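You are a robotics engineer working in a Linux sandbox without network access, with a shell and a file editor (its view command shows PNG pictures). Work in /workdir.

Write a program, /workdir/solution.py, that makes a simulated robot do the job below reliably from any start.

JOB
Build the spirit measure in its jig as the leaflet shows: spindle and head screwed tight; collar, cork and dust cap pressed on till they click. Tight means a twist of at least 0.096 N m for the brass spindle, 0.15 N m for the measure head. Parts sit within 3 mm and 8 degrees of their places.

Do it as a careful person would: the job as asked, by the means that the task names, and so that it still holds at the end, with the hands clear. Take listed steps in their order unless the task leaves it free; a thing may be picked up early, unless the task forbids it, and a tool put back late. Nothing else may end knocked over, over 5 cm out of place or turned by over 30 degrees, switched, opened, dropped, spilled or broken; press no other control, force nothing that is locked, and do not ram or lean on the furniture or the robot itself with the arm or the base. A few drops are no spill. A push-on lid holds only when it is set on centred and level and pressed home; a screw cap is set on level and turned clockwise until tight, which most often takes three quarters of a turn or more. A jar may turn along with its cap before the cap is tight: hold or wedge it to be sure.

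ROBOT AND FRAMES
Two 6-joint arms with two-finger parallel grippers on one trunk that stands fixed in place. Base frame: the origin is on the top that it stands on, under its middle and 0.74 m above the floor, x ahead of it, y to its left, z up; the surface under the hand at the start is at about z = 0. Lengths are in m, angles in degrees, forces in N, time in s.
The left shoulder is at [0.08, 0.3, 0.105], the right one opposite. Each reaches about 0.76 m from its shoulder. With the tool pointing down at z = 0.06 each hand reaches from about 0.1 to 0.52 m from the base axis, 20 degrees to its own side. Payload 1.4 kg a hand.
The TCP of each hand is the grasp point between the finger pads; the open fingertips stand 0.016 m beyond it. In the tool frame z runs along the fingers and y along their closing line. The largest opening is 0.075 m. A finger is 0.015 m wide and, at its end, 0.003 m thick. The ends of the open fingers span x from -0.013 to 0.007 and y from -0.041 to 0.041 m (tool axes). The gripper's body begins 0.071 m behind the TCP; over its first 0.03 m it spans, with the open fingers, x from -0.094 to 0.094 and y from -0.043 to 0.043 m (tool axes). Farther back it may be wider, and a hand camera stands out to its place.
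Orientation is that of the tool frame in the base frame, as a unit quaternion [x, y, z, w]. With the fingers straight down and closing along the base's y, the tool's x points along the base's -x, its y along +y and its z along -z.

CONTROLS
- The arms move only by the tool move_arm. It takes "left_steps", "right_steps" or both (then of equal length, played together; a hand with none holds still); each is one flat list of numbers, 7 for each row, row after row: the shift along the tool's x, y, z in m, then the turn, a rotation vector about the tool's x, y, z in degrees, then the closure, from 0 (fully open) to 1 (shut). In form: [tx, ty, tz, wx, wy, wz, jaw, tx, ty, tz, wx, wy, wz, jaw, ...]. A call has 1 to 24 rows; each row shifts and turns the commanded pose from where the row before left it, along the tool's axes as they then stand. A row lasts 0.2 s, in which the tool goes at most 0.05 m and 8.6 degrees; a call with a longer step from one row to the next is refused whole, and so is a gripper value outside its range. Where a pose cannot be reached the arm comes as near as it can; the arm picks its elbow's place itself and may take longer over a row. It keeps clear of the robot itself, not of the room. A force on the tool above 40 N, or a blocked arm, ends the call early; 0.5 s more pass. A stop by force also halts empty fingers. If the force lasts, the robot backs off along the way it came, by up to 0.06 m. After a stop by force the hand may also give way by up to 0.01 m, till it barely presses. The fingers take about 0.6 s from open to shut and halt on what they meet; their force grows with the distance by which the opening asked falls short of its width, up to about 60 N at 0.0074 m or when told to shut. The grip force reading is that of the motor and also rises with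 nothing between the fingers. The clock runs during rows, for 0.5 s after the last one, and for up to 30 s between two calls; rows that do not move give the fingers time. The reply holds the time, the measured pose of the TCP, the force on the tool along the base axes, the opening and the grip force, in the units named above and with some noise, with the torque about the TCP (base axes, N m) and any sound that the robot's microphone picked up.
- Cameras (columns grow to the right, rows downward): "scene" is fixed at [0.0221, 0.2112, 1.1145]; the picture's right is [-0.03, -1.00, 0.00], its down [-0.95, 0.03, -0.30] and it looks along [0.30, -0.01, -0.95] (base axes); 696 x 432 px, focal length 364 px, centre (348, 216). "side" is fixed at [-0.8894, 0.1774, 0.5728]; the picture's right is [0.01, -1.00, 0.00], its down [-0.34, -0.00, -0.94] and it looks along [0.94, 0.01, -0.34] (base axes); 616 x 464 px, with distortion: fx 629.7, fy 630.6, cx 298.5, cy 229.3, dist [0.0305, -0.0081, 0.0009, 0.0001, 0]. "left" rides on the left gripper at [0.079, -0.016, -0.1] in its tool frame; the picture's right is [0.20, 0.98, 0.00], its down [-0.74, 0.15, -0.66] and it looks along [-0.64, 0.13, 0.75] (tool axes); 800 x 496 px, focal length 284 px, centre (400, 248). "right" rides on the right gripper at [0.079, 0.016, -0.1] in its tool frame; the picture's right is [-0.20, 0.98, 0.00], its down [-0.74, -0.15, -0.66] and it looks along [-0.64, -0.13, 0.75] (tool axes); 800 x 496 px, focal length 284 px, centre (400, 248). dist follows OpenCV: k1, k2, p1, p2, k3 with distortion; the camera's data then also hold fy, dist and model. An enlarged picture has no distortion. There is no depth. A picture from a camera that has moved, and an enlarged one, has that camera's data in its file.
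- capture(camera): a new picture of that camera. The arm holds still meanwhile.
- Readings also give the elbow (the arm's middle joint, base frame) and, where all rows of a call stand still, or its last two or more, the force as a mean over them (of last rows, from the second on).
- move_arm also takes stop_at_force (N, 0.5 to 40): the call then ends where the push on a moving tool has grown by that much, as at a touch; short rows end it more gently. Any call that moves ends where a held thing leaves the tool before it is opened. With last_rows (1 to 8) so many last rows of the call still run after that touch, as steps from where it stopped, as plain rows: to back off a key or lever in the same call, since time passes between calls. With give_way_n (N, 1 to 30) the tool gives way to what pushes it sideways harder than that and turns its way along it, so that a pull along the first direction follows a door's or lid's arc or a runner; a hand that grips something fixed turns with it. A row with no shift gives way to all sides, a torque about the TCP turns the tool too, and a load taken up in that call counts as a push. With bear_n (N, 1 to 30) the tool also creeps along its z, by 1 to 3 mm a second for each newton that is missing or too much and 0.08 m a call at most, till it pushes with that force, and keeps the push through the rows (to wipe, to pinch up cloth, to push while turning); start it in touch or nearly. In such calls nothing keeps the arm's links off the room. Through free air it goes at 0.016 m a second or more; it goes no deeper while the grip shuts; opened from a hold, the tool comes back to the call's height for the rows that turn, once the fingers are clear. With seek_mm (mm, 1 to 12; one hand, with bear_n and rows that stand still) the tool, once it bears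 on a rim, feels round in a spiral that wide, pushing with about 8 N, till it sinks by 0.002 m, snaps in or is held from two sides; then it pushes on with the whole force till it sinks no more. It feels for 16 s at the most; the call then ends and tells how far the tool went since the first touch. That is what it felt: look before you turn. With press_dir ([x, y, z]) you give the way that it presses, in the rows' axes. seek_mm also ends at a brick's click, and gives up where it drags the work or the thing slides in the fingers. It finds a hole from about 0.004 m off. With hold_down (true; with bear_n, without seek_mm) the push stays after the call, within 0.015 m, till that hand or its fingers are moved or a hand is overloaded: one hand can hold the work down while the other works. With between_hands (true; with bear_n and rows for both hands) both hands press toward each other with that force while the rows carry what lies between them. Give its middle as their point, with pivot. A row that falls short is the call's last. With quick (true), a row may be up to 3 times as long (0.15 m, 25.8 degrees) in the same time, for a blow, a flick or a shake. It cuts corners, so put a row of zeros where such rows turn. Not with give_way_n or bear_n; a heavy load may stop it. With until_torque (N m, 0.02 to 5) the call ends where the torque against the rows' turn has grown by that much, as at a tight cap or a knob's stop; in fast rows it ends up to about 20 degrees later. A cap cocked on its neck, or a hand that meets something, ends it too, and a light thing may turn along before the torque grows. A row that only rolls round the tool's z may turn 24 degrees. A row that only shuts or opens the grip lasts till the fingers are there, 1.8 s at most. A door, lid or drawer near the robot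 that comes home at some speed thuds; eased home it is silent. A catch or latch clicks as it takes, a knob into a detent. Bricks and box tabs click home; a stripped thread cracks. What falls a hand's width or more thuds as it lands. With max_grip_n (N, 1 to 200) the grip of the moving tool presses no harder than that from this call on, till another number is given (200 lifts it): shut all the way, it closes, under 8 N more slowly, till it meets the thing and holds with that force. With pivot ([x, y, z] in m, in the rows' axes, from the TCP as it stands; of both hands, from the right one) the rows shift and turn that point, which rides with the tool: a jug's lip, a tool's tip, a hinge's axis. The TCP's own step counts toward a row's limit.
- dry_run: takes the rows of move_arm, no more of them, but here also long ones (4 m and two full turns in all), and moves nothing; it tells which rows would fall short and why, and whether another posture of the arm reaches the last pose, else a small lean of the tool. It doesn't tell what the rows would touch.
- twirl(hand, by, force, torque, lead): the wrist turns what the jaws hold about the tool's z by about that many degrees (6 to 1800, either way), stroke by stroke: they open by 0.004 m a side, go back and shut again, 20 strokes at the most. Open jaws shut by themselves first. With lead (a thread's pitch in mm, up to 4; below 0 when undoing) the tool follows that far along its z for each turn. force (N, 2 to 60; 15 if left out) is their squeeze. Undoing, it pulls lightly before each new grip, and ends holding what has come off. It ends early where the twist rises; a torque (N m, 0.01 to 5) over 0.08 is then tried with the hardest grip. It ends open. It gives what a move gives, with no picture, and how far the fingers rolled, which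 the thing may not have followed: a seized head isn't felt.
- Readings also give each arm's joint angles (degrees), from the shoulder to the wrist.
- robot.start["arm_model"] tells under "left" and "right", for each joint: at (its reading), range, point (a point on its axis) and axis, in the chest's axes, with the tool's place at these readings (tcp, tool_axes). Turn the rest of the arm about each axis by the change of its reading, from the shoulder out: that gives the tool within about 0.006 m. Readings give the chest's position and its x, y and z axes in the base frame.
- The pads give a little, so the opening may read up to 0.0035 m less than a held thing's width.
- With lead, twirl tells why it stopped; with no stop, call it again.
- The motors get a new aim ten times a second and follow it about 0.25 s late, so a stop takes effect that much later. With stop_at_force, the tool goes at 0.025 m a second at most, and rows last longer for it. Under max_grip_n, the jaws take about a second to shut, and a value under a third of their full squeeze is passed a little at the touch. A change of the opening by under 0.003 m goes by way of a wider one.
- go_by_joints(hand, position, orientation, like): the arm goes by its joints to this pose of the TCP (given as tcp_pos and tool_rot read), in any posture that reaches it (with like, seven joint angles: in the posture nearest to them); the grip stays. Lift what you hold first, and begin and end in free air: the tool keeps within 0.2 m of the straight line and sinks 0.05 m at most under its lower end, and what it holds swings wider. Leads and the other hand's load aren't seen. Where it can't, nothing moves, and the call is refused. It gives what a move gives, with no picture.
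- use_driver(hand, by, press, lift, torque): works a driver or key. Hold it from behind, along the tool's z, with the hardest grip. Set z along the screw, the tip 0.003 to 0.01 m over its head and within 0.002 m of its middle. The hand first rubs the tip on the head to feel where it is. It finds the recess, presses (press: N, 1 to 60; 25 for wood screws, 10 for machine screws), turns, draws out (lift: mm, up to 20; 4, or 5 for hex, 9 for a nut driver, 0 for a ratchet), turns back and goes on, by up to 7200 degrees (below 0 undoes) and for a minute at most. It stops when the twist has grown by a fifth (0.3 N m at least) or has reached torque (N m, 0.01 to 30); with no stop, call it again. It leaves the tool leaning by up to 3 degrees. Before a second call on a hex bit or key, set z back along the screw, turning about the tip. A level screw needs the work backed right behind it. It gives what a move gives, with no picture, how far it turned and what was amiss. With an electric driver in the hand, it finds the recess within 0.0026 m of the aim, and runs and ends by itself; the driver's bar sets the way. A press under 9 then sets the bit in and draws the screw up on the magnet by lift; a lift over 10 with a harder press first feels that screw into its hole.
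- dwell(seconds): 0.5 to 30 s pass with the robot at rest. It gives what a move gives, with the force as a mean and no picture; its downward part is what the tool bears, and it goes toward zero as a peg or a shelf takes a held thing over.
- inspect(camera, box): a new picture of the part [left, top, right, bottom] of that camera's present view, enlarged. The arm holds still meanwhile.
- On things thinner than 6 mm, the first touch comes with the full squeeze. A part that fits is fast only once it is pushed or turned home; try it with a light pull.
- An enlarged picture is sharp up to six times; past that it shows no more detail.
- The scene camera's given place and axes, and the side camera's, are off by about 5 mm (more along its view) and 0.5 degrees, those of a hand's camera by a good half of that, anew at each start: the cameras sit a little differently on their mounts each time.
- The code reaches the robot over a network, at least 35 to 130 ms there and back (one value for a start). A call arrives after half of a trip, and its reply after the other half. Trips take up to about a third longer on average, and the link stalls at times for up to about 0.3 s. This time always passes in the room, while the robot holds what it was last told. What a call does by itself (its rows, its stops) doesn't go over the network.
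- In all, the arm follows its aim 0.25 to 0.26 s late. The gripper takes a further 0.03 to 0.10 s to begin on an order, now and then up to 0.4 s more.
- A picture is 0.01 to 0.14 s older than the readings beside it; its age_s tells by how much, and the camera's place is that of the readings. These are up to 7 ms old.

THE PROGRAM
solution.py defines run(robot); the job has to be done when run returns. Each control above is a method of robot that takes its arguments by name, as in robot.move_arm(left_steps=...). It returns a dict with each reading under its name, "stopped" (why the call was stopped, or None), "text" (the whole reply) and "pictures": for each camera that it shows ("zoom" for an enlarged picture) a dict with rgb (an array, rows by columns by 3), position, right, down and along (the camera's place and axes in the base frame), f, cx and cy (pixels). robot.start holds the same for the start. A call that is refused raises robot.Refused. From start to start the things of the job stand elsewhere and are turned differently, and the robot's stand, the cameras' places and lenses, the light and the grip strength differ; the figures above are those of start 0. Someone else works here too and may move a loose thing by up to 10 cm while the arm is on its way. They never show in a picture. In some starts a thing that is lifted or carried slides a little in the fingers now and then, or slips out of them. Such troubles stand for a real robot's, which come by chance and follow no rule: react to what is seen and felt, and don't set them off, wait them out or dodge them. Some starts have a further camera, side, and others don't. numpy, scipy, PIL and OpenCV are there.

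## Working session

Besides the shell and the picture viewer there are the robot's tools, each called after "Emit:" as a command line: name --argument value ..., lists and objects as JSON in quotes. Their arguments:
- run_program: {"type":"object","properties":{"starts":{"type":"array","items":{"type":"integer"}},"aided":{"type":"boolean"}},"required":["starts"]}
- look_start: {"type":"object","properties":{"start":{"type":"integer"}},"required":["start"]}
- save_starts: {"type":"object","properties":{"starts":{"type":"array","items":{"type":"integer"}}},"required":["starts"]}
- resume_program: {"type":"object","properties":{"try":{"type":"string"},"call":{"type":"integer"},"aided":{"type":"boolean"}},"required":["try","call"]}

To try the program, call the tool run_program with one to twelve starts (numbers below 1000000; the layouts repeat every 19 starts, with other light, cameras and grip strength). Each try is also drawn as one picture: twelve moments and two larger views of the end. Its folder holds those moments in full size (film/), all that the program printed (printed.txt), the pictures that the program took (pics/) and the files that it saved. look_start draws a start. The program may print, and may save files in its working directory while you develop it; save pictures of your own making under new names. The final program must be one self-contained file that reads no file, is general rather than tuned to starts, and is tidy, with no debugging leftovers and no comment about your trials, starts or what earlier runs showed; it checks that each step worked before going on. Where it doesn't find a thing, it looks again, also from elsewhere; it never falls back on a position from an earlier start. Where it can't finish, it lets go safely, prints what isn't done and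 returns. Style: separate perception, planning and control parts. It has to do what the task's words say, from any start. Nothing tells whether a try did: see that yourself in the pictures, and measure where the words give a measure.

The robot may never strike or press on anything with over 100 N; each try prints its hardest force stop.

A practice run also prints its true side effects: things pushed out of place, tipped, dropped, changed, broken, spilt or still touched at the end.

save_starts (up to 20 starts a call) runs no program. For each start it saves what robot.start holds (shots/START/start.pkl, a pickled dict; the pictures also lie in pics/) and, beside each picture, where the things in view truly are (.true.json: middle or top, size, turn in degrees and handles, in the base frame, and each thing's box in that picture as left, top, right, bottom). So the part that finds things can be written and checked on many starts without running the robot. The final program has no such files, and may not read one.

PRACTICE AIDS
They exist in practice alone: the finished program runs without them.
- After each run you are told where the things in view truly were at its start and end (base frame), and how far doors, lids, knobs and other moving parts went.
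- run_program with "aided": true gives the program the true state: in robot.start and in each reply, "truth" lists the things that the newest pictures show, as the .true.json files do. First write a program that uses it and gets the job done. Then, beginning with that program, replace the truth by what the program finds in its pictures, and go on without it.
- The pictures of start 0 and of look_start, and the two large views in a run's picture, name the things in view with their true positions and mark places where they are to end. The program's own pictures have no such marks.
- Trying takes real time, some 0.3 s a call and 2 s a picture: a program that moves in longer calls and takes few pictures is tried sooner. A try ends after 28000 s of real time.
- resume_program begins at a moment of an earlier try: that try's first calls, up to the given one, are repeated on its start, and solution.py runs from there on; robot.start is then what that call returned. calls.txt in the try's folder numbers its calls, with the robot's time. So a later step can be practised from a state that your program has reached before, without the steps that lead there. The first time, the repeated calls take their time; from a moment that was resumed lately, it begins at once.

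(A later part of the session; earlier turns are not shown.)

```bash
cd /workdir; cut -c1-260 runs/012_start9/notes.txt | grep -v "^\[.*\] .* \(jig\|mount\) " | head -150
```

```text
[0]    10 scene
   51 left [-0.39  0.06 -0.6  -1.06  0.4  -0.91  0.    0.06  0.08  0.31  0.06  0.   -0.08 -0.   -0.01 -0.08  0.04  0.04] [-0.04  0.14  0.37] [-0.11 -0.35 -0.01] [296.4  -64.31]
  100 right [-0.86 -0.19  0.09  1.03  1.77 -1.    0.    0.03  0.08  0.35  0.2   0.   -0.08 -0.01  0.02 -0.04 -0.03 -0.03] [-0.91  0.33  0.39] [ 0.18 -0.37 -0.03] [293.05 -67.08]
  100 ===== push bar call 61
  100 grasp right 10.00 55.38
[23]   106 locate push bar 0.85 [ 2.17 -6.03 -0.16] z 0.34
[24]   106 locate push bar 0.71 [-0.06 -0.06  0.03] z 0.37
  106 reach [ -3.33  -4.46 -52.7 ] [-0.9, -0.7, -1.4]
[25]   109 locate push bar 0.68 [-1.96  0.7   0.1 ] z 0.46
  109 reach [0.63 3.59 0.76] [-0.7, -1.7, -0.9]
  110 reach [-0.55 -0.51 -1.44] [0.7, 0.2, 1.0]
  113 shut push bar 12.00 17.10
[26]   115 held push bar 0.64 [ 5.95 -0.39 35.86] [ 0.42 -0.39 -0.03] [-8.95  0.75]
  118 check 0.72 0.26
[27]   118 stack 0.70 [ 0.36  0.56 -0.32 -0.14  0.01 -0.02]
  120 check 0.73 0.31
[28]   120 stack 0.72 [ 0.35  0.57 -0.18 -0.09  0.05  0.07]
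  120 line [-0.02  0.98  0.33] [ 0.14 -0.32  0.42] over 1.97
  121 line [ 0.19 -0.46  0.52] [-0.12 -0.27  0.36] over 1.78
  123 line [0.39 0.39 0.32] [ 0.11 -0.22  0.32] over 1.98
  124 check 0.71 0.27
[29]   124 stack 0.73 [ 0.83  0.32 -0.33 -0.17  0.07  0.12]
  124 line [-0.52  0.38  0.23] [ 0.03 -0.3   0.41] over 2.06
  126 line [-0.18  0.88  0.31] [ 0.01 -0.38  0.51] over 1.98
  127 line [-0.06  0.6   0.22] [-0.1  -0.45  0.51] over 2.08
  128 check 0.72 0.25
[30]   128 stack 0.72 [ 0.08  0.56 -0.37 -0.15 -0.01 -0.02]
  128 line [ 0.01 -0.41  0.11] [-0.19 -0.47  0.38] over 2.19
  130 dip h 26.55 off [0.41 0.29] lean 1.37 yaw -0.41 w 11.90 [-3.0, -2.8, -0.3] [-0.01, -0.05, -0.01] [-0.13  0.68 -0.29  0.2  -0.11 -0.1 ]
  132 lower h 20.42 off [-0.22  0.12] lean 0.02 yaw 0.29 w 11.90 [-0.9, -2.8, 0.3] [0.01, -0.06, 0.04] [ 0.02 -0.06  0.07 -0.38  0.08  0.3 ]
[31]   132 lowered
[32]   135 seat push bar 0.73 0.61 [-0.56 -0.29 20.06 -0.4   0.12  0.32]
  135 TRUTH [('push bar', array([20., 69.]), 0, [0.294, -0.06])]
  135 ===== return spring call 89
  135 grasp right 10.00 64.17
[33]   141 locate return spring 0.71 [-1.63 -1.36 -0.22] z -0.12
[34]   141 locate return spring 0.76 [ 0.08  0.24 -0.23] z -0.35
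  141 reach [  0.58   2.33 -50.41] [-1.4, -1.6, -1.0]
[35]   144 locate return spring 0.77 [-0.18  0.    0.44] z 0.10
  144 reach [1.1  1.25 0.94] [-0.2, 0.0, -1.1]
  147 shut return spring 18.40 16.00
[36]   150 held return spring 0.82 [ 0.78 -0.06 19.93] [-0.19 -0.06 -0.16] [-9.63 -0.03]
  154 check 0.87 0.08
[37]   154 stack 0.66 [-0.01  0.61 -0.16 -0.12 -0.05  0.07]
  154 guide 0.58 256 [-0.53 -0.3  20.05 -0.63  0.06  0.3 ]
  157 check 0.90 0.05
[38]   157 stack 0.67 [ 1.2   0.31 -0.19 -0.09 -0.08  0.13]
  157 guide 0.58 231 [-0.53 -0.28 20.05 -0.41 -0.    0.36]
  157 line [-1.89  1.53  0.  ] [ 0.19  0.55 -0.49] over 4.06
  160 line [ 0.56 -0.1  -0.  ] [-0.36 -0.01 -0.62] over 4.09
  161 line [-0.65  0.58 -0.  ] [-0.27  0.18 -0.49] over 4.04
  163 check 0.88 0.06
[39]   163 stack 0.66 [ 0.04  0.45 -0.5  -0.06 -0.13  0.02]
  163 guide 0.57 236 [-0.52 -0.28 20.04 -0.42 -0.01  0.35]
  163 line [-0.68 -0.5  -0.  ] [-0.37  0.16 -0.49] over 4.27
  164 line [ 0.66  0.71 -0.  ] [-0.09  0.04 -0.43] over 4.32
  166 line [ 0.69  0.37 -0.  ] [-0.14  0.08 -0.48] over 4.43
  167 check 0.90 0.07
[40]   167 stack 0.68 [ 0.56  0.21 -0.31 -0.13 -0.1   0.06]
  167 guide 0.57 233 [-0.52 -0.27 20.05 -0.4  -0.02  0.39]
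  167 line [-0.19  0.76 -0.  ] [-0.09  0.11 -0.49] over 4.44
  169 line [ 0.66  0.13 -0.  ] [-0.19  0.03 -0.57] over 4.50
  170 line [-0.48  0.08 -0.  ] [-0.18  0.41 -0.55] over 4.80
  172 dip h 57.01 off [-0.19 -0.06] lean 1.01 yaw 0.60 w 18.40 [-4.2, -4.1, -0.3] [0.05, 0.02, -0.02] [-0.07  0.93 -0.2  -0.06  0.04 -0.02]
  175 lower h 32.71 off [ 0.46 -0.33] lean 0.15 yaw -0.23 w 18.40 [2.6, 2.4, 1.1] [-0.01, 0.08, 0.01] [-0.05 -0.38  0.09 -0.31  0.01 -0.32]
[41]   175 lowered
[42]   178 seat return spring 0.64 0.83 [  -0.52    0.07   34.77    0.19   -0.29 -124.03]
  178 TRUTH [('return spring', array([34., 52.]), 0, [0.294, -0.061])]
  178 ===== chrome housing call 119
  178 grasp right 10.00 34.37
[43]   182 locate chrome housing 0.64 [-3.09 -6.39 -0.66] z -0.16
[44]   182 locate chrome housing 0.70 [ 0.06  0.04 -0.12] z -0.28
  182 reach [ -5.81  -2.13 -51.43] [1.5, 1.8, 0.4]
[45]   186 locate chrome housing 0.70 [-0.7   1.07  0.02] z -0.25
  186 reach [-1.31  2.81 -1.4 ] [1.4, 2.0, 0.9]
  188 reach [0.88 0.01 0.03] [-1.9, -0.4, -1.2]
  190 shut chrome housing 47.40 15.70
[46]   192 held chrome housing 0.73 [ 1.61 -0.13 21.8 ] [ 0.17 -0.13 -0.15] [-9.48  0.56]
  195 check 0.70 0.14
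[47]   195 stack 0.69 [ 1.08  0.51 -0.35 -0.13 -0.1   0.21]
  195 guide 0.69 160 [-0.57 -0.34 20.07 -0.54  0.06  0.3 ]
  199 check 0.68 0.12
[48]   199 stack 0.65 [ 0.4   0.53 -0.27 -0.14 -0.07  0.07]
  199 guide 0.61 164 [-0.54 -0.35 20.07 -0.42  0.08  0.39]
  199 line [-0.38  0.01 -0.  ] [-0.04  0.18 -0.44] over 3.58
  201 dip h 53.96 off [-0.14  0.92] lean 1.55 yaw 0.43 w 47.40 [-1.7, -1.2, -1.1] [0.0, 0.0, 0.0] [-0.    0.35 -0.22 -0.15  0.07 -0.04]
  203 lower h 52.15 off [-0.1   0.57] lean 0.08 yaw -0.01 w 47.40 [0.9, 1.3, 0.9] [-0.03, 0.08, 0.02] [-0.   -0.03  0.   -0.49 -0.   -0.04]
[49]   203 lowered
[50]   206 seat chrome housing 0.62 0.63 [ -0.22   0.18  51.98   0.38   0.34 -91.68]
  206 TRUTH [('chrome housing', array([52., 73.]), 0, [0.293, -0.061])]
  206 ===== brass spindle call 140
  206 grasp right 12.00 51.06
[51]   210 locate brass spindle 0.83 [ 4.08 -6.28 -0.43] z 0.07
[52]   210 locate brass spindle 0.78 [-0.15 -0.12  0.18] z 0.25
  210 reach [ -2.52  -6.36 -47.14] [6.3, 8.7, 2.5]
[53]   213 locate brass spindle 0.75 [-1.7 -0.2 -0.4] z -0.14
  213 reach [-1.62  2.14  1.29] [0.9, 2.2, -1.2]
  214 reach [ 0.91 -0.4   1.59] [-3.3, -4.0, -2.7]
  217 shut brass spindle 11.00 23.10
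[54]   219 held brass spindle 0.62 [ 5.91 -0.34 37.32] [ 0.92 -0.34  0.14] [-11.63   0.29]
  224 check 0.72 0.12
[55]   224 stack 0.64 [ 0.4  -0.45  0.06 -0.37 -0.19  0.08]
  224 guide 0.40 115 [-0.44 -0.3  20.06 -0.2   0.03  0.28]
  228 check 0.70 0.13
[56]   228 stack 0.67 [ 0.16 -0.36 -0.03 -0.47 -0.28  0.06]
  228 guide 0.49 104 [-0.41 -0.16 20.04 -0.08  0.04  0.3 ]
  228 line [-0.92 -0.66 -0.01] [ 0.13  0.13 -0.33] over 4.87
  229 line [1.66 1.42 0.01] [ 0.47 -0.16 -0.31] over 4.53
  231 line [0.99 0.54 0.  ] [ 0.31  0.02 -0.32] over 4.85
  232 check 0.68 0.13
[57]   232 stack 0.66 [ 0.97 -0.33 -0.2  -0.45 -0.31  0.12]
  232 guide 0.40 97 [-0.47 -0.24 20.05 -0.16  0.03  0.32]
  232 line [-1.66  0.5  -0.06] [ 0.49  0.28 -0.39] over 5.06
  234 line [ 0.71  1.76 -0.03] [ 0.52 -0.06 -0.31] over 5.04
  235 line [-0.11 -0.91 -0.15] [ 0.02  0.16 -0.38] over 5.14
  236 check 0.74 0.16
[58]   236 stack 0.66 [ 0.88 -0.36 -0.29 -0.49 -0.29  0.16]
  236 guide 0.43 105 [-0.46 -0.23 20.05 -0.19  0.1   0.34]
  236 line [-0.8  -0.71 -0.22] [ 0.19 -0.01 -0.43] over 5.20
  238 line [ 1.83  1.55 -0.24] [ 0.53 -0.36 -0.39] over 5.26
  239 line [ 0.1   0.84 -0.4 ] [ 0.34  0.   -0.36] over 5.41
  242 dip h 65.62 off [0.95 0.22] lean 1.63 yaw 0.47 w 11.00 [0.1, -1.4, 1.0] [-0.01, -0.01, 0.02] [-0.13  0.6  -0.05 -0.16  0.03 -0.01]
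  252 stroke h 65.92 off [-0.49  0.96] lean 0.34 yaw -149.52 w 11.00 [2.7, 1.8, 1.2] [-0.02, 0.05, 0.01] [-0.06 -0.3   0.52 -0.95 -0.17  0.41]
  260 back h 68.41 off [-0.24  0.83] lean 0.11 yaw -0.05 w 24.20 [0.3, 0.6, -0.1] [0.0, 0.01, -0.01] [-0.01 -0.16  0.26 -0.73 -0.04 -0.09]
  262 shut h 68.44 off [-0.39  0.8 ] lean 0.11 yaw -0.07 w 11.30 [2.1, 2.1, 1.2] [-0.04, 0.09, -0.02] [ 0.01 -0.12  0.21 -0.66 -0.05 -0.09]
  272 stroke h 67.97 off [-0.48  1.56] lean 0.32 yaw -149.76 w 11.30 [0.9, -0.6, 0.1] [-0.01, 0.03, 0.03] [-0.03 -0.22  0.25 -0.86 -0.15  0.19]
  280 back h 69.62 off [-0.34  0.53] lean 0.09 yaw 0.11 w 24.10 [0.0, 0.1, -1.9] [-0.01, 0.01, 0.03] [ 0.03 -0.26  0.19 -0.64 -0.01  0.1 ]
  282 shut h 69.69 off [-0.36  0.38] lean 0.11 yaw 0.12 w 10.70 [1.3, 1.0, 0.5] [-0.02, 0.1, 0.03] [ 0.01 -0.24  0.19 -0.61 -0.05  0.09]
  291 stroke h 69.23 off [-0.48  1.46] lean 0.28 yaw -149.76 w 10.70 [0.1, -0.4, -0.3] [0.01, 0.03, 0.01] [-0.03 -0.17  0.19 -0.81 -0.15  0.2 ]
  299 back h 70.68 off [0.33 0.82] lean 0.16 yaw -0.01 w 23.70 [-0.3, -0.3, -1.0] [0.0, -0.01, -0.03] [ 0.04 -0.24  0.13 -0.64  0.18 -0.01]
  302 shut h 70.88 off [0.52 0.79] lean 0.09 yaw 0.00 w 11.20 [0.8, 1.1, -0.3] [-0.02, 0.05, 0.0] [-0.03 -0.2   0.12 -0.62  0.11 -0.07]
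  311 stroke h 70.39 off [-0.65  1.49] lean 0.30 yaw -149.63 w 11.20 [-2.5, -2.3, 0.0] [0.08, -0.04, 0.02] [-0.06  0.05 -0.09 -0.56 -0.23  0.3 ]
  319 back h 72.78 off [-0.16  0.98] lean 0.03 yaw -0.12 w 24.30 [-1.0, -0.9, -1.1] [-0.02, 0.02, 0.03] [ 0.04 -0.05  0.11 -0.68  0.06 -0.11]
  321 shut h 72.90 off [-0.12  1.05] lean 0.10 yaw -0.10 w 10.90 [0.7, 0.6, 0.2] [-0.04, 0.08, 0.0] [-0.02 -0.02  0.1  -0.69 -0.05 -0.15]
  329 stroke h 72.52 off [-0.33  1.5 ] lean 0.28 yaw -149.79 w 10.90 [-0.3, -0.9, -0.2] [0.02, -0.01, 0.01] [-0.08 -0.13  0.16 -0.85 -0.18  0.12]
  337 back h 75.55 off [-0.32  0.37] lean 0.21 yaw 0.01 w 24.00 [1.1, 0.1, -1.0] [-0.03, 0.02, -0.04] [ 0.08  0.    0.19 -0.7   0.07  0.04]
  339 shut h 75.63 off [-0.34  0.29] lean 0.23 yaw 0.02 w 10.90 [1.0, 0.4, 0.4] [-0.01, 0.07, 0.0] [ 0.06  0.01  0.2  -0.69  0.04  0.04]
  348 stroke h 75.38 off [-0.24  1.69] lean 0.43 yaw -149.79 w 10.90 [2.7, 2.9, -0.3] [-0.03, 0.04, 0.03] [-0.19 -0.12  0.18 -0.95 -0.34  0.02]
  356 back h 78.43 off [0.17 0.6 ] lean 0.36 yaw -0.08 w 24.00 [0.4, -0.2, 0.2] [-0.03, 0.05, -0.02] [-0.09  0.2  -0.05 -0.5  -0.07 -0.2 ]
  358 shut h 78.43 off [0.29 0.66] lean 0.34 yaw -0.03 w 11.30 [-0.6, -1.2, 0.7] [0.05, 0.04, 0.05] [-0.14  0.16 -0.   -0.55 -0.13 -0.2 ]
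  366 stroke h 78.35 off [-0.41  1.35] lean 0.45 yaw -149.70 w 11.30 [-0.2, 0.1, 0.0] [0.04, 0.01, 0.0] [-0.15 -0.28  0.42 -1.09 -0.32  0.13]
  375 back h 81.20 off [0.59 0.34] lean 0.45 yaw -0.06 w 24.10 [-1.2, -1.0, -1.9] [0.05, -0.01, -0.07] [-0.2   0.22 -0.13 -0.36 -0.14 -0.3 ]
  377 shut h 81.19 off [0.33 0.32] lean 0.43 yaw -0.15 w 10.80 [-2.0, -1.2, 0.3] [0.08, 0.01, -0.03] [-0.06  0.21 -0.12 -0.36 -0.08 -0.31]
  386 stroke h 81.23 off [-1.35  1.49] lean 0.58 yaw -149.75 w 10.80 [1.3, 0.5, -0.2] [-0.07, -0.02, -0.01] [-0.07 -0.29  0.45 -1.13 -0.46  0.15]
  394 back h 84.86 off [ 0.74 -1.  ] lean 0.44 yaw 0.05 w 23.70 [1.3, -0.4, 0.5] [0.06, 0.01, 0.04] [-0.11 -0.06  0.39 -0.6   0.03 -0.13]
  396 shut h 86.11 off [ 0.18 -0.82] lean 0.61 yaw 0.02 w 4.70 [0.4, 0.4, 0.3] [0.06, -0.03, 0.05] [-0.03  0.17  0.41 -0.67 -0.06 -0.1 ]
[59]   399 seat brass spindle 0.68 0.76 [  0.22  -0.26  62.52  -1.04   0.45 179.33]
  399 TRUTH [('brass spindle', array([ 63., 116.]), 0, [0.294, -0.06])]
  399 ===== red seal call 218
  399 grasp right 10.00 73.15
```

View /workdir/runs/012_start9/film.png

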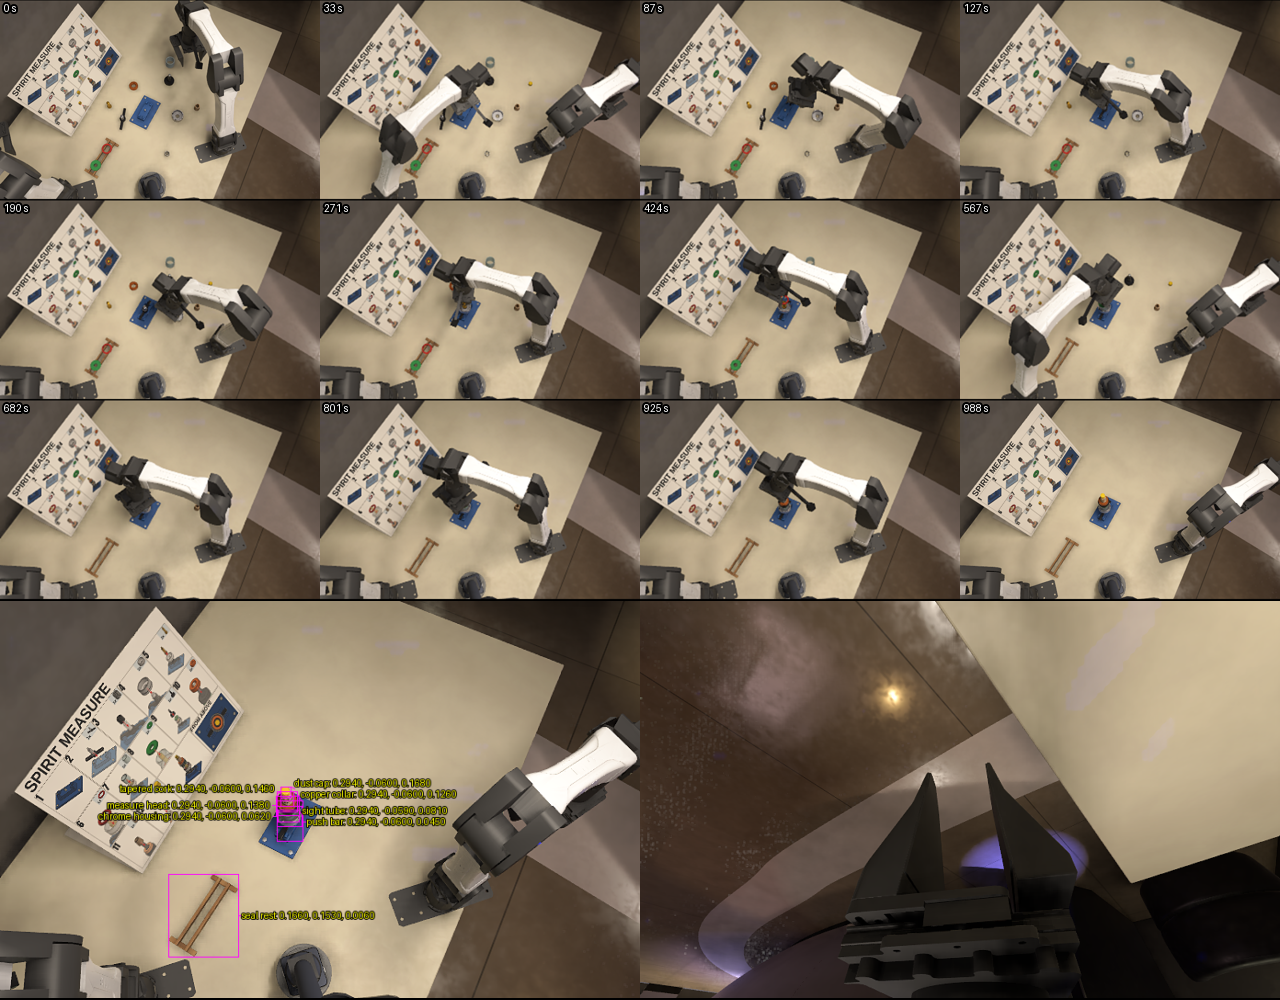

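```bash
cd /workdir && cut -c1-330 runs/012_start9/notes.txt | grep -v "^\[.*\] .* \(jig\|mount\) " | tail -n +150 | grep -v " check \| guide \| line \| locate "; cat runs/012_start9/printed.txt | tail -5; ls runs/012_start9
```

```text
  399 grasp right 10.00 73.15
  403 reach [ -2.27  -3.71 -51.74] [0.4, 0.5, -0.3]
  406 reach [ 4.28 -0.39  1.41] [-0.8, -1.7, -1.4]
  408 reach [-1.65 -0.45 -1.87] [1.5, 4.8, -0.1]
  409 reach [-0.25 -0.71 -1.84] [3.6, 8.3, 2.0]
  410 reach [-0.05  0.05 -1.54] [-0.4, 1.4, -1.1]
  414 shut red seal 38.20 16.10
[63]   416 held red seal 0.98 [ 2.03 -0.16 17.92] [ 0.03 -0.16 -1.44] [-6.56  0.9 ]
[64]   421 stack 0.62 [-0.35 -0.11 -0.58  0.24  0.1  -0.02]
[65]   426 stack 0.63 [ 1.53  0.09 -0.24  0.2   0.07  0.08]
[66]   431 stack 0.60 [ 1.87 -0.25 -0.    0.2   0.09  0.13]
[67]   435 stack 0.61 [ 1.7  -0.04 -0.26  0.21  0.1   0.12]
  439 dip h 71.51 off [-0.04  0.13] lean 1.27 yaw 0.18 w 38.20 [1.1, 1.1, 1.7] [0.02, 0.07, -0.01] [-0.04  1.13 -0.02 -0.49 -0.03 -0.06]
[68]   442 seat red seal 0.65 0.74 [ -0.33  -0.39  59.04  -0.09  -1.93 150.29]
  442 TRUTH [('red seal', array([60., 65.]), 0, [0.294, -0.06])]
  442 ===== sight tube call 249
  442 grasp right 10.00 9.35
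  448 reach [ -6.18 -11.71 -55.18] [-3.3, -0.5, -0.7]
  451 reach [-0.53  0.11 -1.5 ] [2.4, -0.6, -0.2]
  454 shut sight tube 39.10 15.70
[72]   456 held sight tube 0.80 [ 4.98 -0.19 31.8 ] [ 0.15 -0.19 -0.22] [-10.52   0.23]
[73]   461 stack 0.62 [-0.04 -0.18 -0.69  0.29  0.08 -0.03]
[74]   466 stack 0.63 [ 0.27 -0.34 -0.58  0.33  0.14 -0.12]
[75]   471 stack 0.66 [ 1.02 -0.27 -0.3   0.28  0.1   0.09]
  477 dip h 70.17 off [-0.52 -0.15] lean 1.62 yaw -0.58 w 38.80 [-2.1, -2.5, -0.5] [0.0, 0.01, 0.03] [-0.07  1.04 -0.26 -0.28 -0.02 -0.08]
  478 lower h 64.91 off [0.01 0.08] lean 0.32 yaw 0.43 w 38.80 [0.1, 1.0, -0.9] [-0.02, -0.03, 0.0] [-0.17  0.09 -0.12 -0.43 -0.17  0.26]
[76]   478 lowered
[77]   482 seat sight tube 0.65 0.84 [ 0.21 -0.03 65.1   0.38 -0.67 67.5 ]
  482 TRUTH [('sight tube', array([65., 99.]), 0, [0.294, -0.059])]
  482 ===== green seal call 275
  491 relay left 0.00 [0.14 0.02 0.  ]
  498 reach [  7.4   -3.07 -48.76] [-2.0, -0.6, -1.0]
  502 reach [ 2.78 -1.18  1.48] [-1.4, -1.0, -1.5]
  503 reach [-0.59 -0.02 -0.69] [-0.9, -1.1, -1.4]
  506 shut green seal 38.60 15.60
[81]   508 held green seal 0.93 [ 0.56  0.15 17.3 ] [-0.06  0.15 -0.39] [-1.58 -0.01]
  517 lower 3.77 2.19
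  519 lower 2.19 2.05
  523 grasp left 20.00 -73.28
  526 reach [ -0.51  -0.61 -48.  ] [-0.8, 0.4, -1.3]
  529 reach [ 2.16 -0.33  0.61] [-0.7, 0.3, 0.9]
  531 shut green seal 38.70 16.00
[85]   533 held green seal 0.98 [ 1.02  0.09 18.1 ] [-0.17  0.09 -0.25] [-19.21   0.09]
[86]   537 stack 0.61 [ 1.23  0.16 -0.37  0.29 -0.16 -0.17]
[87]   540 stack 0.57 [ 1.11  0.36 -0.37  0.3  -0.11 -0.2 ]
[88]   545 stack 0.56 [ 0.88  0.18 -0.38  0.34 -0.07 -0.23]
[89]   550 stack 0.56 [ 1.28 -0.19 -0.45  0.32 -0.09 -0.2 ]
  555 dip h 105.09 off [-0.13 -0.06] lean 0.19 yaw -0.38 w 38.70 [-4.4, 5.1, -1.5] [0.05, 0.0, 0.03] [ 0.02  1.54 -0.16 -0.09  0.13 -0.05]
[90]   557 stack 0.57 [ 0.37 -0.11 -0.43  0.37 -0.04 -0.1 ]
[91]   562 stack 0.58 [ 1.15 -0.14 -0.46  0.31 -0.13 -0.11]
[92]   567 stack 0.57 [ 0.32 -0.23 -0.43  0.4  -0.04 -0.14]
  572 dip h 100.69 off [-0.32 -0.46] lean 1.28 yaw 0.09 w 38.70 [-0.1, -0.9, 1.3] [0.02, 0.04, 0.02] [-0.02  0.98 -0.22 -0.09  0.02  0.02]
  574 lower h 98.78 off [-0.79  0.3 ] lean 0.06 yaw 0.02 w 38.70 [1.4, -2.7, 1.4] [0.04, 0.04, -0.02] [-0.08 -0.16 -0.15 -0.32  0.07 -0.03]
[93]   574 lowered
[94]   577 seat green seal 0.52 0.88 [ -0.69  -0.21  98.52  -0.78  -0.05 116.33]
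  577 TRUTH [('green seal', array([ 98., 103.]), 0, [0.294, -0.06])]
  577 ===== measure head call 336
  590 relay right 0.00 [ 0.35 -0.22  0.  ]
  595 reach [ -6.65 -13.53 -85.91] [-1.8, -0.7, -2.1]
  599 reach [-0.04  2.66 -0.64] [3.4, 1.1, 0.5]
  601 reach [ 0.22 -0.04 -0.69] [-0.4, -0.2, -1.0]
  603 shut measure head 43.50 16.60
[98]   606 held measure head 0.65 [ 0.29 -0.42 18.95] [ 0.51 -0.42 -0.24] [-0.95  0.88]
  613 lower 6.00 2.12
  614 lower 2.12 -1.08
  616 lower -1.08 -2.09
  621 grasp right 8.00 15.91
  623 reach [ -0.13   1.44 -84.17] [0.6, -0.2, 0.1]
  627 reach [ 1.23  1.11 -1.14] [-0.5, -0.2, -0.1]
  630 shut measure head 42.30 15.50
[102]   633 held measure head 0.68 [ 0.4  -0.32 20.14] [-0.12 -0.32 -0.38] [-7.59  0.52]
[103]   640 stack 0.60 [ 0.88 -0.54  0.05  0.02 -0.15  0.06]
[104]   644 stack 0.63 [-0.   -0.69  0.15  0.02 -0.02  0.09]
  649 dip h 109.57 off [-0.91  0.22] lean 1.36 yaw -0.04 w 42.30 [-1.9, -1.3, 1.4] [-0.04, -0.02, 0.04] [-0.2   1.1  -0.13 -0.31  0.1  -0.06]
  657 stroke h 109.10 off [ 0.36 -1.57] lean 0.63 yaw -149.71 w 42.30 [1.9, 0.9, 2.3] [-0.08, 0.09, 0.03] [-0.31  0.18  0.11 -0.91 -0.59  0.05]
  665 back h 109.58 off [-0.5  -0.63] lean 0.13 yaw 0.09 w 56.20 [-1.5, -1.6, -1.3] [0.04, 0.03, -0.01] [-0.08  0.28 -0.42 -0.22  0.1   0.04]
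  667 shut h 109.58 off [-0.6  -0.58] lean 0.13 yaw 0.06 w 42.20 [0.0, -1.2, 0.2] [0.05, 0.01, 0.01] [-0.1   0.27 -0.41 -0.2   0.09 -0.02]
  675 stroke h 108.91 off [ 0.96 -2.07] lean 0.67 yaw -149.80 w 42.20 [-1.0, 1.1, 0.2] [-0.1, 0.01, -0.03] [-0.23  0.3  -0.08 -0.82 -0.64  0.04]
  683 back h 110.19 off [-0.42 -0.44] lean 0.18 yaw 0.07 w 56.20 [2.4, 1.4, 1.8] [-0.03, 0.04, 0.02] [-0.21  0.06  0.01 -0.57 -0.16 -0.09]
  686 shut h 110.17 off [-0.04 -0.44] lean 0.17 yaw 0.04 w 42.10 [0.2, 1.3, 0.0] [0.02, 0.01, 0.02] [-0.09  0.06  0.01 -0.57 -0.15 -0.05]
  695 stroke h 109.71 off [ 0.51 -2.  ] lean 0.47 yaw -149.47 w 42.10 [1.3, 0.7, 1.9] [-0.07, 0.03, 0.06] [-0.14  0.12  0.17 -1.01 -0.31  0.45]
  703 back h 110.17 off [-0.02  0.4 ] lean 0.11 yaw 0.05 w 56.10 [-1.0, -1.3, -1.4] [0.07, -0.02, -0.03] [-0.01  0.06 -0.15 -0.26  0.05  0.07]
  705 shut h 110.34 off [-0.02 -0.04] lean 0.03 yaw 0.03 w 42.10 [2.3, 0.8, 1.5] [-0.04, 0.08, 0.06] [-0.04  0.08 -0.14 -0.37 -0.    0.  ]
  714 stroke h 109.44 off [ 0.56 -2.21] lean 0.50 yaw -149.58 w 42.10 [2.0, 2.0, 1.8] [-0.07, 0.09, 0.0] [-0.13  0.14  0.04 -0.94 -0.32  0.35]
  723 back h 109.31 off [-0.37  0.21] lean 0.08 yaw 0.16 w 56.20 [-2.5, -1.5, -1.8] [0.03, 0.01, -0.01] [-0.09  0.09 -0.32 -0.14  0.02  0.1 ]
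  725 shut h 109.47 off [-0.55  0.36] lean 0.09 yaw 0.18 w 42.00 [-0.2, -0.6, 0.1] [0.03, 0.03, -0.01] [-0.13  0.06 -0.26 -0.17  0.01  0.09]
  733 stroke h 108.58 off [ 1.46 -2.28] lean 0.69 yaw -149.47 w 42.00 [0.0, 0.6, 1.3] [-0.07, 0.03, 0.05] [-0.15  0.31 -0.14 -0.73 -0.63  0.46]
  742 back h 108.40 off [-0.13  0.88] lean 0.20 yaw 0.14 w 56.10 [2.2, 1.4, -0.5] [-0.03, 0.05, -0.04] [ 0.05 -0.24  0.09 -0.39  0.2   0.23]
  744 shut h 108.34 off [-0.46  0.37] lean 0.24 yaw 0.22 w 42.60 [2.1, 0.4, 0.7] [0.02, -0.01, 0.04] [-0.06 -0.27  0.1  -0.5   0.1   0.2 ]
  751 stroke h 107.69 off [ 0.83 -1.79] lean 0.58 yaw -149.39 w 42.60 [0.8, 1.5, 2.0] [-0.13, 0.04, 0.04] [-0.2   0.18  0.06 -0.82 -0.5   0.51]
  760 back h 107.37 off [0.11 0.23] lean 0.14 yaw 0.22 w 56.50 [-0.6, -0.4, -0.7] [-0.02, 0.03, 0.0] [ 0.03 -0.1  -0.13 -0.34  0.11  0.31]
  762 shut h 107.43 off [0.   0.23] lean 0.14 yaw 0.22 w 42.10 [1.7, 0.5, -0.1] [0.02, 0.02, 0.06] [ 0.02 -0.09 -0.12 -0.34  0.12  0.3 ]
  770 stroke h 106.66 off [ 0.55 -2.05] lean 0.48 yaw -149.34 w 42.10 [-3.4, -2.2, -0.7] [-0.04, 0.0, 0.02] [-0.07  0.04  0.18 -0.98 -0.2   0.69]
  778 back h 105.88 off [0.49 1.06] lean 0.22 yaw 0.30 w 56.50 [0.0, 0.9, -1.2] [-0.05, 0.03, -0.01] [ 0.16 -0.28  0.01 -0.32  0.21  0.54]
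  780 shut h 105.98 off [0.14 1.16] lean 0.14 yaw 0.35 w 42.20 [0.5, -0.3, 1.1] [0.05, 0.02, 0.04] [ 0.06 -0.27  0.   -0.28  0.13  0.5 ]
  788 stroke h 105.12 off [ 0.27 -2.64] lean 0.64 yaw -149.20 w 42.20 [-1.3, -1.3, -0.7] [-0.14, 0.0, 0.03] [-0.1  -0.02  0.23 -1.15 -0.16  0.84]
  796 back h 104.56 off [0.68 0.54] lean 0.18 yaw 0.20 w 56.30 [0.0, 0.0, -0.5] [0.02, 0.01, -0.05] [ 0.16 -0.18 -0.08 -0.33  0.17  0.49]
  798 shut h 104.56 off [0.18 0.48] lean 0.18 yaw 0.30 w 42.50 [0.1, -0.2, -0.7] [0.01, -0.02, 0.0] [ 0.06 -0.17 -0.09 -0.33  0.15  0.49]
  800   call 422 move_arm None ['right hand out of reach, approached as far as the arm can: row 5 (row 5: joint 4 at its end (1 is at the shoulder); short by 0.005 m and 0.0 degrees)']
[105]   800 seat measure head 0.62 0.71 [   0.35   -0.26  106.02    1.16   -0.99 -145.47]
  800 TRUTH [('measure head', array([107., 169.]), 0, [0.294, -0.06])]
  800 ===== copper collar call 424
  800 grasp right 18.00 50.06
  809 reach [ -4.63  -4.11 -24.99] [-2.3, -1.5, -1.5]
  812 reach [ 5.67 -3.07  3.9 ] [-1.1, -0.3, 6.2]
  814 reach [ 5.12 -2.91  3.77] [0.6, 2.4, 6.7]
  816 reach [ 4.87 -2.86  3.97] [2.4, 1.7, 8.8]
  817 reach [ 4.95 -2.9   3.96] [2.6, 3.8, 8.4]
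  822 shut copper collar 36.60 16.00
[113]   824 held copper collar 0.84 [-1.37 -0.09 18.56] [ 0.75 -0.09  0.25] [-16.81   0.03]
[114]   829 stack 0.62 [-0.72  0.08 -0.41  0.07 -0.17  0.09]
[115]   832 stack 0.59 [-0.47  0.2  -0.63  0.37 -0.04  0.04]
  836   call 446 move_arm None ['heard: snap']
[116]   836 stack 0.61 [-0.29 -0.28 -0.64  0.17 -0.24  0.12]
[117]   839 stack 0.61 [-1.18 -0.3  -0.62  0.14 -0.25  0.15]
[118]   842 stack 0.60 [-1.01 -0.31 -0.53  0.08 -0.24  0.13]
[119]   844 stack 0.61 [-1.49 -0.38 -0.59  0.12 -0.23  0.08]
[120]   847 stack 0.63 [-1.58 -0.32 -0.51  0.13 -0.27  0.05]
[121]   850 stack 0.62 [-1.48 -0.35 -0.57  0.16 -0.28  0.08]
[122]   853 stack 0.62 [-1.62 -0.39 -0.56  0.17 -0.3   0.08]
[123]   856 stack 0.61 [-1.58 -0.27 -0.42  0.16 -0.35  0.11]
  860 dip h 119.01 off [-1.81 -0.54] lean 1.13 yaw 0.23 w 36.40 [-1.1, 0.1, 7.2] [-0.23, 0.06, -0.07] [-0.07  0.12 -1.43  0.19  0.05  0.11]
  862 lower h 118.36 off [-1.8  -0.94] lean 1.19 yaw 0.19 w 36.40 [-5.0, -2.8, 4.8] [-0.27, 0.03, -0.09] [-0.18  1.44 -2.3   0.73  0.    0.16]
[124]   862 lowered
  863 press 3 h 118.16 off [-1.91 -1.06] lean 1.18 yaw 0.22 w 36.40 [1.1, 1.4, 13.0] [-0.3, 0.05, -0.1] [-0.31  1.16 -0.45  1.29 -0.12  0.05]
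  864 press 6 h 117.49 off [-2.14 -1.16] lean 1.02 yaw 0.22 w 36.40 [1.2, 2.4, 17.9] [-0.25, 0.05, -0.06] [-0.07  1.96  0.73  2.49  0.1   0.04]
  865 press 10 h 116.54 off [-2.39 -1.72] lean 0.85 yaw 0.21 w 36.40 [-1.5, 0.1, 20.4] [-0.21, 0.0, -0.06] [0.01 3.48 1.96 4.11 0.29 0.05]
  866 press 14 h 111.27 off [-3.4 -3.2] lean 0.19 yaw 0.25 w 36.40 [1.1, 3.3, 27.8] [-0.18, -0.04, -0.1] [-0.11  4.32  3.1   5.53  0.27 -0.01]
  867 press 18 h 110.15 off [-3.78 -3.6 ] lean 0.43 yaw 0.30 w 36.40 [-0.5, 0.1, 34.2] [-0.12, -0.09, -0.07] [-0.09  6.24  4.67  6.24  0.39 -0.01]
  869   call 471 move_arm stopped in row 2 (right hand): the force on the tool passed its limit at 40 N (the readings are from after the stop); the commanded pose is now the measured one ['stops so far: 1, the hardest at 40 N', 'stopped in row 2 (right hand): the force on the tool passed its limit at 40 N (the readings are from 
  870   call 472 go_by_joints None ['heard: pop', 'stops so far: 1, the hardest at 40 N']
  870 press 23 h 120.02 off [-1.71 -0.29] lean 1.50 yaw 0.23 w 36.40 [-2.6, -3.5, -3.1] [-0.05, -0.04, 0.01] [-0.   -0.03 -1.16  0.1  -0.01  0.13]
  871   call 473 move_arm None ['heard: snap', 'stops so far: 1, the hardest at 40 N']
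  871 press 28 h 109.31 off [-5.13 -6.18] lean 1.40 yaw 0.30 w 36.30 [0.5, 1.1, 34.0] [0.15, -0.46, 0.01] [ 0.01  8.68  7.84 10.9   0.68  0.01]
  872   call 474 move_arm stopped in row 2 (right hand): the force on the tool passed its limit at 44 N (the readings are from after the stop); the commanded pose is now the measured one ['heard: pop', 'stops so far: 2, the hardest at 44 N', 'stopped in row 2 (right hand): the force on the tool passed its limit at 44 N (the read
  873   call 475 go_by_joints None ['heard: snap', 'stops so far: 2, the hardest at 44 N']
  873 press 33 h 119.87 off [-2.69 -2.35] lean 0.77 yaw 0.20 w 36.30 [-2.6, -4.0, -4.6] [-0.01, -0.05, -0.01] [-0.01 -0.01 -1.12 -0.01 -0.02  0.13]
  874   call 476 move_arm None ['stops so far: 2, the hardest at 44 N']
  874 eased h 120.09 off [-2.59 -2.2 ] lean 0.79 yaw 0.20 w 36.30 [-3.4, -3.1, -5.9] [0.05, -0.08, -0.01] [-0.03 -0.12 -1.27  0.07 -0.03  0.12]
  875   call 477 move_arm None ['stops so far: 2, the hardest at 44 N']
  878   call 478 move_arm None ['stops so far: 2, the hardest at 44 N']
[125]   878 seat copper collar 0.63 0.92 [ -0.22  -0.02 120.16   0.14  -0.03  72.99]
  878 TRUTH [('copper collar', array([120., 132.]), 0, [0.294, -0.06])]
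  878 ===== tapered cork call 480
  878 grasp right 18.00 -20.74
  883   call 481 move_arm None ['stops so far: 2, the hardest at 44 N']
  883 reach [ -0.49  -9.43 -54.54] [-1.6, 0.3, -2.3]
  886   call 484 move_arm None ['stops so far: 2, the hardest at 44 N']
  886 reach [-2.4  -0.52  0.27] [1.7, 0.8, -2.1]
  889   call 486 move_arm None ['stops so far: 2, the hardest at 44 N']
  889 shut tapered cork 21.40 16.40
  892   call 487 move_arm None ['stops so far: 2, the hardest at 44 N']
[129]   892 held tapered cork 0.92 [ 7.16 -0.43 21.13] [ 0.63 -0.43  0.16] [-18.37   1.18]
  897   call 489 move_arm None ['stops so far: 2, the hardest at 44 N']
[130]   897 stack 0.64 [-0.45 -0.32 -0.37  0.15 -0.21  0.08]
  900   call 491 move_arm None ['stops so far: 2, the hardest at 44 N']
  902   call 492 move_arm None ['stops so far: 2, the hardest at 44 N']
[131]   902 stack 0.67 [-1.17 -0.22 -0.61  0.19 -0.19 -0.06]
  905   call 494 move_arm None ['stops so far: 2, the hardest at 44 N']
  906   call 495 move_arm None ['stops so far: 2, the hardest at 44 N']
  908   call 496 move_arm None ['stops so far: 2, the hardest at 44 N']
[132]   908 stack 0.68 [-0.54 -0.44 -0.28 -0.1  -0.17  0.05]
  910   call 498 move_arm None ['stops so far: 2, the hardest at 44 N']
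  912   call 499 move_arm None ['stops so far: 2, the hardest at 44 N']
  913   call 500 move_arm None ['stops so far: 2, the hardest at 44 N']
[133]   913 stack 0.68 [-0.34 -0.03 -0.36  0.09 -0.24  0.08]
  915   call 502 move_arm None ['stops so far: 2, the hardest at 44 N']
  917   call 503 move_arm None ['stops so far: 2, the hardest at 44 N']
  918   call 504 move_arm None ['stops so far: 2, the hardest at 44 N']
  920   call 505 move_arm None ['stops so far: 2, the hardest at 44 N']
  920 dip h 151.98 off [1.22 1.38] lean 1.86 yaw -0.09 w 21.40 [-4.3, -4.4, -4.2] [0.0, 0.01, 0.01] [-0.03  0.64 -0.92  0.18 -0.02  0.19]
  923   call 506 move_arm None ['stops so far: 2, the hardest at 44 N']
  923 lower h 131.43 off [1.01 2.01] lean 1.02 yaw -0.08 w 21.40 [-3.6, -3.9, -3.2] [0.06, -0.01, 0.01] [-0.13  0.28 -0.56  0.14 -0.18 -0.04]
[134]   923 lowered
  924   call 508 move_arm None ['stops so far: 2, the hardest at 44 N']
  924 press 3 h 131.12 off [0.81 1.63] lean 0.90 yaw -0.11 w 21.40 [-3.5, -4.2, -2.6] [0.11, -0.07, 0.03] [-0.16  1.04 -0.15  1.24 -0.03  0.02]
  925   call 509 move_arm None ['heard: snap', 'stops so far: 2, the hardest at 44 N']
  925 press 6 h 129.48 off [0.09 0.51] lean 0.39 yaw -0.13 w 21.40 [-2.6, -3.0, 2.2] [0.1, -0.02, -0.01] [-0.05  1.75  1.02  2.25  0.21 -0.02]
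  926   call 510 move_arm None ['stops so far: 2, the hardest at 44 N']
  926 press 10 h 128.65 off [-0.24 -0.01] lean 0.29 yaw -0.08 w 21.40 [1.2, 0.4, 11.9] [-0.01, 0.05, 0.03] [-0.08  3.37  2.33  3.99  0.38 -0.05]
  928   call 511 move_arm None ['stops so far: 2, the hardest at 44 N']
  928 press 14 h 124.32 off [-0.76 -1.44] lean 0.99 yaw -0.03 w 21.50 [-1.4, -1.4, 15.1] [0.0, 0.01, -0.01] [-0.01  4.2   3.68  5.23  0.56 -0.06]
  929   call 512 move_arm None ['stops so far: 2, the hardest at 44 N']
  929 press 18 h 119.14 off [-1.05 -2.56] lean 1.93 yaw -0.11 w 22.20 [-1.5, -1.0, 19.7] [-0.04, -0.09, -0.01] [ 0.06  5.62  4.74  6.17  0.75 -0.26]
  930   call 513 move_arm None ['stops so far: 2, the hardest at 44 N']
  930 press 23 h 117.09 off [-1.5 -3.1] lean 2.29 yaw -0.06 w 22.20 [-2.8, -2.5, 29.1] [-0.14, -0.05, 0.01] [-0.08  7.87  6.42  6.82  0.97 -0.3 ]
  931   call 514 move_arm None ['stops so far: 2, the hardest at 44 N']
  931 press 28 h 116.00 off [-1.51 -3.11] lean 2.47 yaw 0.04 w 22.20 [-1.9, -1.0, 39.5] [-0.2, -0.08, -0.04] [-0.06  9.68  8.2   7.77  1.17 -0.33]
  932   call 515 move_arm stopped in row 2 (right hand): the force on the tool passed its limit at 43 N (the readings are from after the stop); the commanded pose is now the measured one ['heard: pop', 'stops so far: 3, the hardest at 44 N', 'stopped in row 2 (right hand): the force on the tool passed its limit at 43 N (the read
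  933   call 516 go_by_joints None ['heard: snap', 'stops so far: 3, the hardest at 44 N']
  933 press 33 h 127.01 off [1.27 1.64] lean 0.34 yaw -0.04 w 22.30 [-2.3, -1.5, -4.8] [-0.03, 0.0, -0.01] [ 0.03 -0.11 -0.84  0.03 -0.01  0.14]
  934   call 517 move_arm None ['stops so far: 3, the hardest at 44 N']
  934 eased h 127.15 off [1.5  1.54] lean 0.35 yaw -0.06 w 22.20 [-2.2, -1.8, -4.7] [0.05, -0.02, -0.07] [ 0.01 -0.17 -1.02  0.02 -0.04  0.14]
  935   call 518 move_arm None ['stops so far: 3, the hardest at 44 N']
  937   call 519 move_arm None ['stops so far: 3, the hardest at 44 N']
[135]   937 seat tapered cork 0.69 0.85 [ -0.3   -0.84 131.68  -0.48   0.02 -12.  ]
  937 TRUTH [('tapered cork', array([132., 160.]), 0, [0.294, -0.06])]
  937 ===== dust cap call 521
  937 grasp right 18.00 -13.34
  944   call 522 move_arm None ['stops so far: 3, the hardest at 44 N']
  944 reach [ -5.6  -12.5  -50.36] [-3.2, 1.0, -2.5]
  947   call 525 move_arm None ['stops so far: 3, the hardest at 44 N']
  947 reach [-1.6   0.13 -0.17] [-2.4, 0.5, -2.3]
  949   call 527 move_arm None ['stops so far: 3, the hardest at 44 N']
  949 shut dust cap 15.00 15.40
  952   call 528 move_arm None ['stops so far: 3, the hardest at 44 N']
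[139]   952 held dust cap 0.94 [ 5.79 -0.19 20.79] [ 0.18 -0.19  0.14] [-18.46   0.09]
  957   call 530 move_arm None ['stops so far: 3, the hardest at 44 N']
[140]   957 stack 0.68 [-0.98 -0.39 -0.77  0.25 -0.19  0.02]
  960   call 532 move_arm None ['stops so far: 3, the hardest at 44 N']
[141]   960 stack 0.69 [-1.09 -0.55 -0.65  0.25 -0.23 -0.05]
  962   call 534 move_arm None ['stops so far: 3, the hardest at 44 N']
  964   call 535 move_arm None ['stops so far: 3, the hardest at 44 N']
  964 dip h 161.68 off [-0.12  0.65] lean 1.64 yaw 0.11 w 15.00 [-3.2, -3.5, -3.2] [0.04, 0.0, -0.02] [-0.08  0.69 -0.87  0.09 -0.04  0.14]
  966   call 536 move_arm None ['stops so far: 3, the hardest at 44 N']
  966 lower h 161.39 off [-0.14  1.09] lean 1.23 yaw 0.01 w 15.00 [-2.0, -1.5, 0.1] [-0.03, 0.05, -0.03] [-0.1   0.64 -0.32  0.    0.01  0.04]
[142]   966 lowered
  967   call 538 move_arm None ['stops so far: 3, the hardest at 44 N']
  967 press 3 h 161.29 off [0.03 1.06] lean 1.23 yaw 0.04 w 15.00 [-0.9, -0.2, 2.7] [0.05, -0.1, 0.01] [-0.07  1.07  0.08  1.4  -0.03  0.03]
  968   call 539 move_arm None ['stops so far: 3, the hardest at 44 N']
  968 press 6 h 160.46 off [-0.61 -0.3 ] lean 0.81 yaw 0.06 w 15.00 [-1.1, -0.9, 5.5] [0.08, -0.09, 0.0] [-0.02  1.97  1.17  2.39  0.05  0.13]
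  969   call 540 move_arm None ['heard: snap', 'stops so far: 3, the hardest at 44 N']
  969 press 10 h 158.53 off [-1.73 -1.03] lean 0.27 yaw 0.13 w 15.00 [0.3, 0.7, 13.5] [0.0, -0.1, 0.0] [-0.14  3.26  2.43  4.17  0.22  0.05]
  970   call 541 move_arm None ['stops so far: 3, the hardest at 44 N']
  970 press 14 h 153.22 off [-2.81 -2.82] lean 1.07 yaw 0.14 w 15.30 [-0.6, 0.5, 17.2] [0.03, -0.09, -0.03] [-0.    4.21  3.61  5.36  0.3   0.05]
  971   call 542 move_arm None ['stops so far: 3, the hardest at 44 N']
  971 press 18 h 147.68 off [-3.75 -3.87] lean 2.14 yaw 0.19 w 15.00 [0.6, 0.4, 22.5] [0.02, -0.13, 0.0] [-0.12  5.71  4.65  6.18  0.34 -0.04]
  972   call 543 move_arm None ['stops so far: 3, the hardest at 44 N']
  972 press 23 h 145.64 off [-3.8  -3.88] lean 2.50 yaw 0.18 w 15.00 [-1.2, -1.0, 31.3] [-0.05, -0.1, 0.0] [-0.02  7.77  6.58  6.73  0.48 -0.09]
  973   call 544 move_arm None ['stops so far: 3, the hardest at 44 N']
  973 press 28 h 144.61 off [-3.5  -4.06] lean 2.65 yaw 0.20 w 15.00 [-1.4, -0.9, 39.1] [-0.1, -0.07, -0.04] [ 0.01  9.7   8.22  7.67  0.57 -0.04]
  974   call 545 move_arm stopped in row 2 (right hand): the force on the tool passed its limit at 43 N (the readings are from after the stop); the commanded pose is now the measured one ['heard: pop', 'stops so far: 4, the hardest at 44 N', 'stopped in row 2 (right hand): the force on the tool passed its limit at 43 N (the read
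  975   call 546 go_by_joints None ['stops so far: 4, the hardest at 44 N']
  975 press 33 h 156.75 off [-0.95  0.37] lean 0.09 yaw 0.08 w 14.90 [-0.9, -2.0, -2.8] [0.02, 0.0, 0.01] [-0.09 -0.04 -0.49  0.11 -0.03  0.07]
  976   call 547 move_arm None ['stops so far: 4, the hardest at 44 N']
  976 eased h 156.97 off [-0.76  0.44] lean 0.10 yaw 0.07 w 14.90 [0.2, -2.3, -3.2] [0.04, 0.01, 0.0] [-0.01 -0.12 -0.84  0.1  -0.05  0.15]
  977   call 548 move_arm None ['stops so far: 4, the hardest at 44 N']
  979   call 549 move_arm None ['stops so far: 4, the hardest at 44 N']
[143]   979 seat dust cap 0.73 0.94 [ -0.23  -0.21 161.65  -0.18  -0.27 -18.74]
  979 TRUTH [('dust cap', array([161., 175.]), 0, [0.294, -0.06])]
  986   call 552 move_arm None ['stops so far: 4, the hardest at 44 N']
  988   call 553 move_arm None ['stops so far: 4, the hardest at 44 N']
calls.txt
data.pkl
film
film.png
log.pkl
notes.txt
pics
printed.txt
solution.py
```

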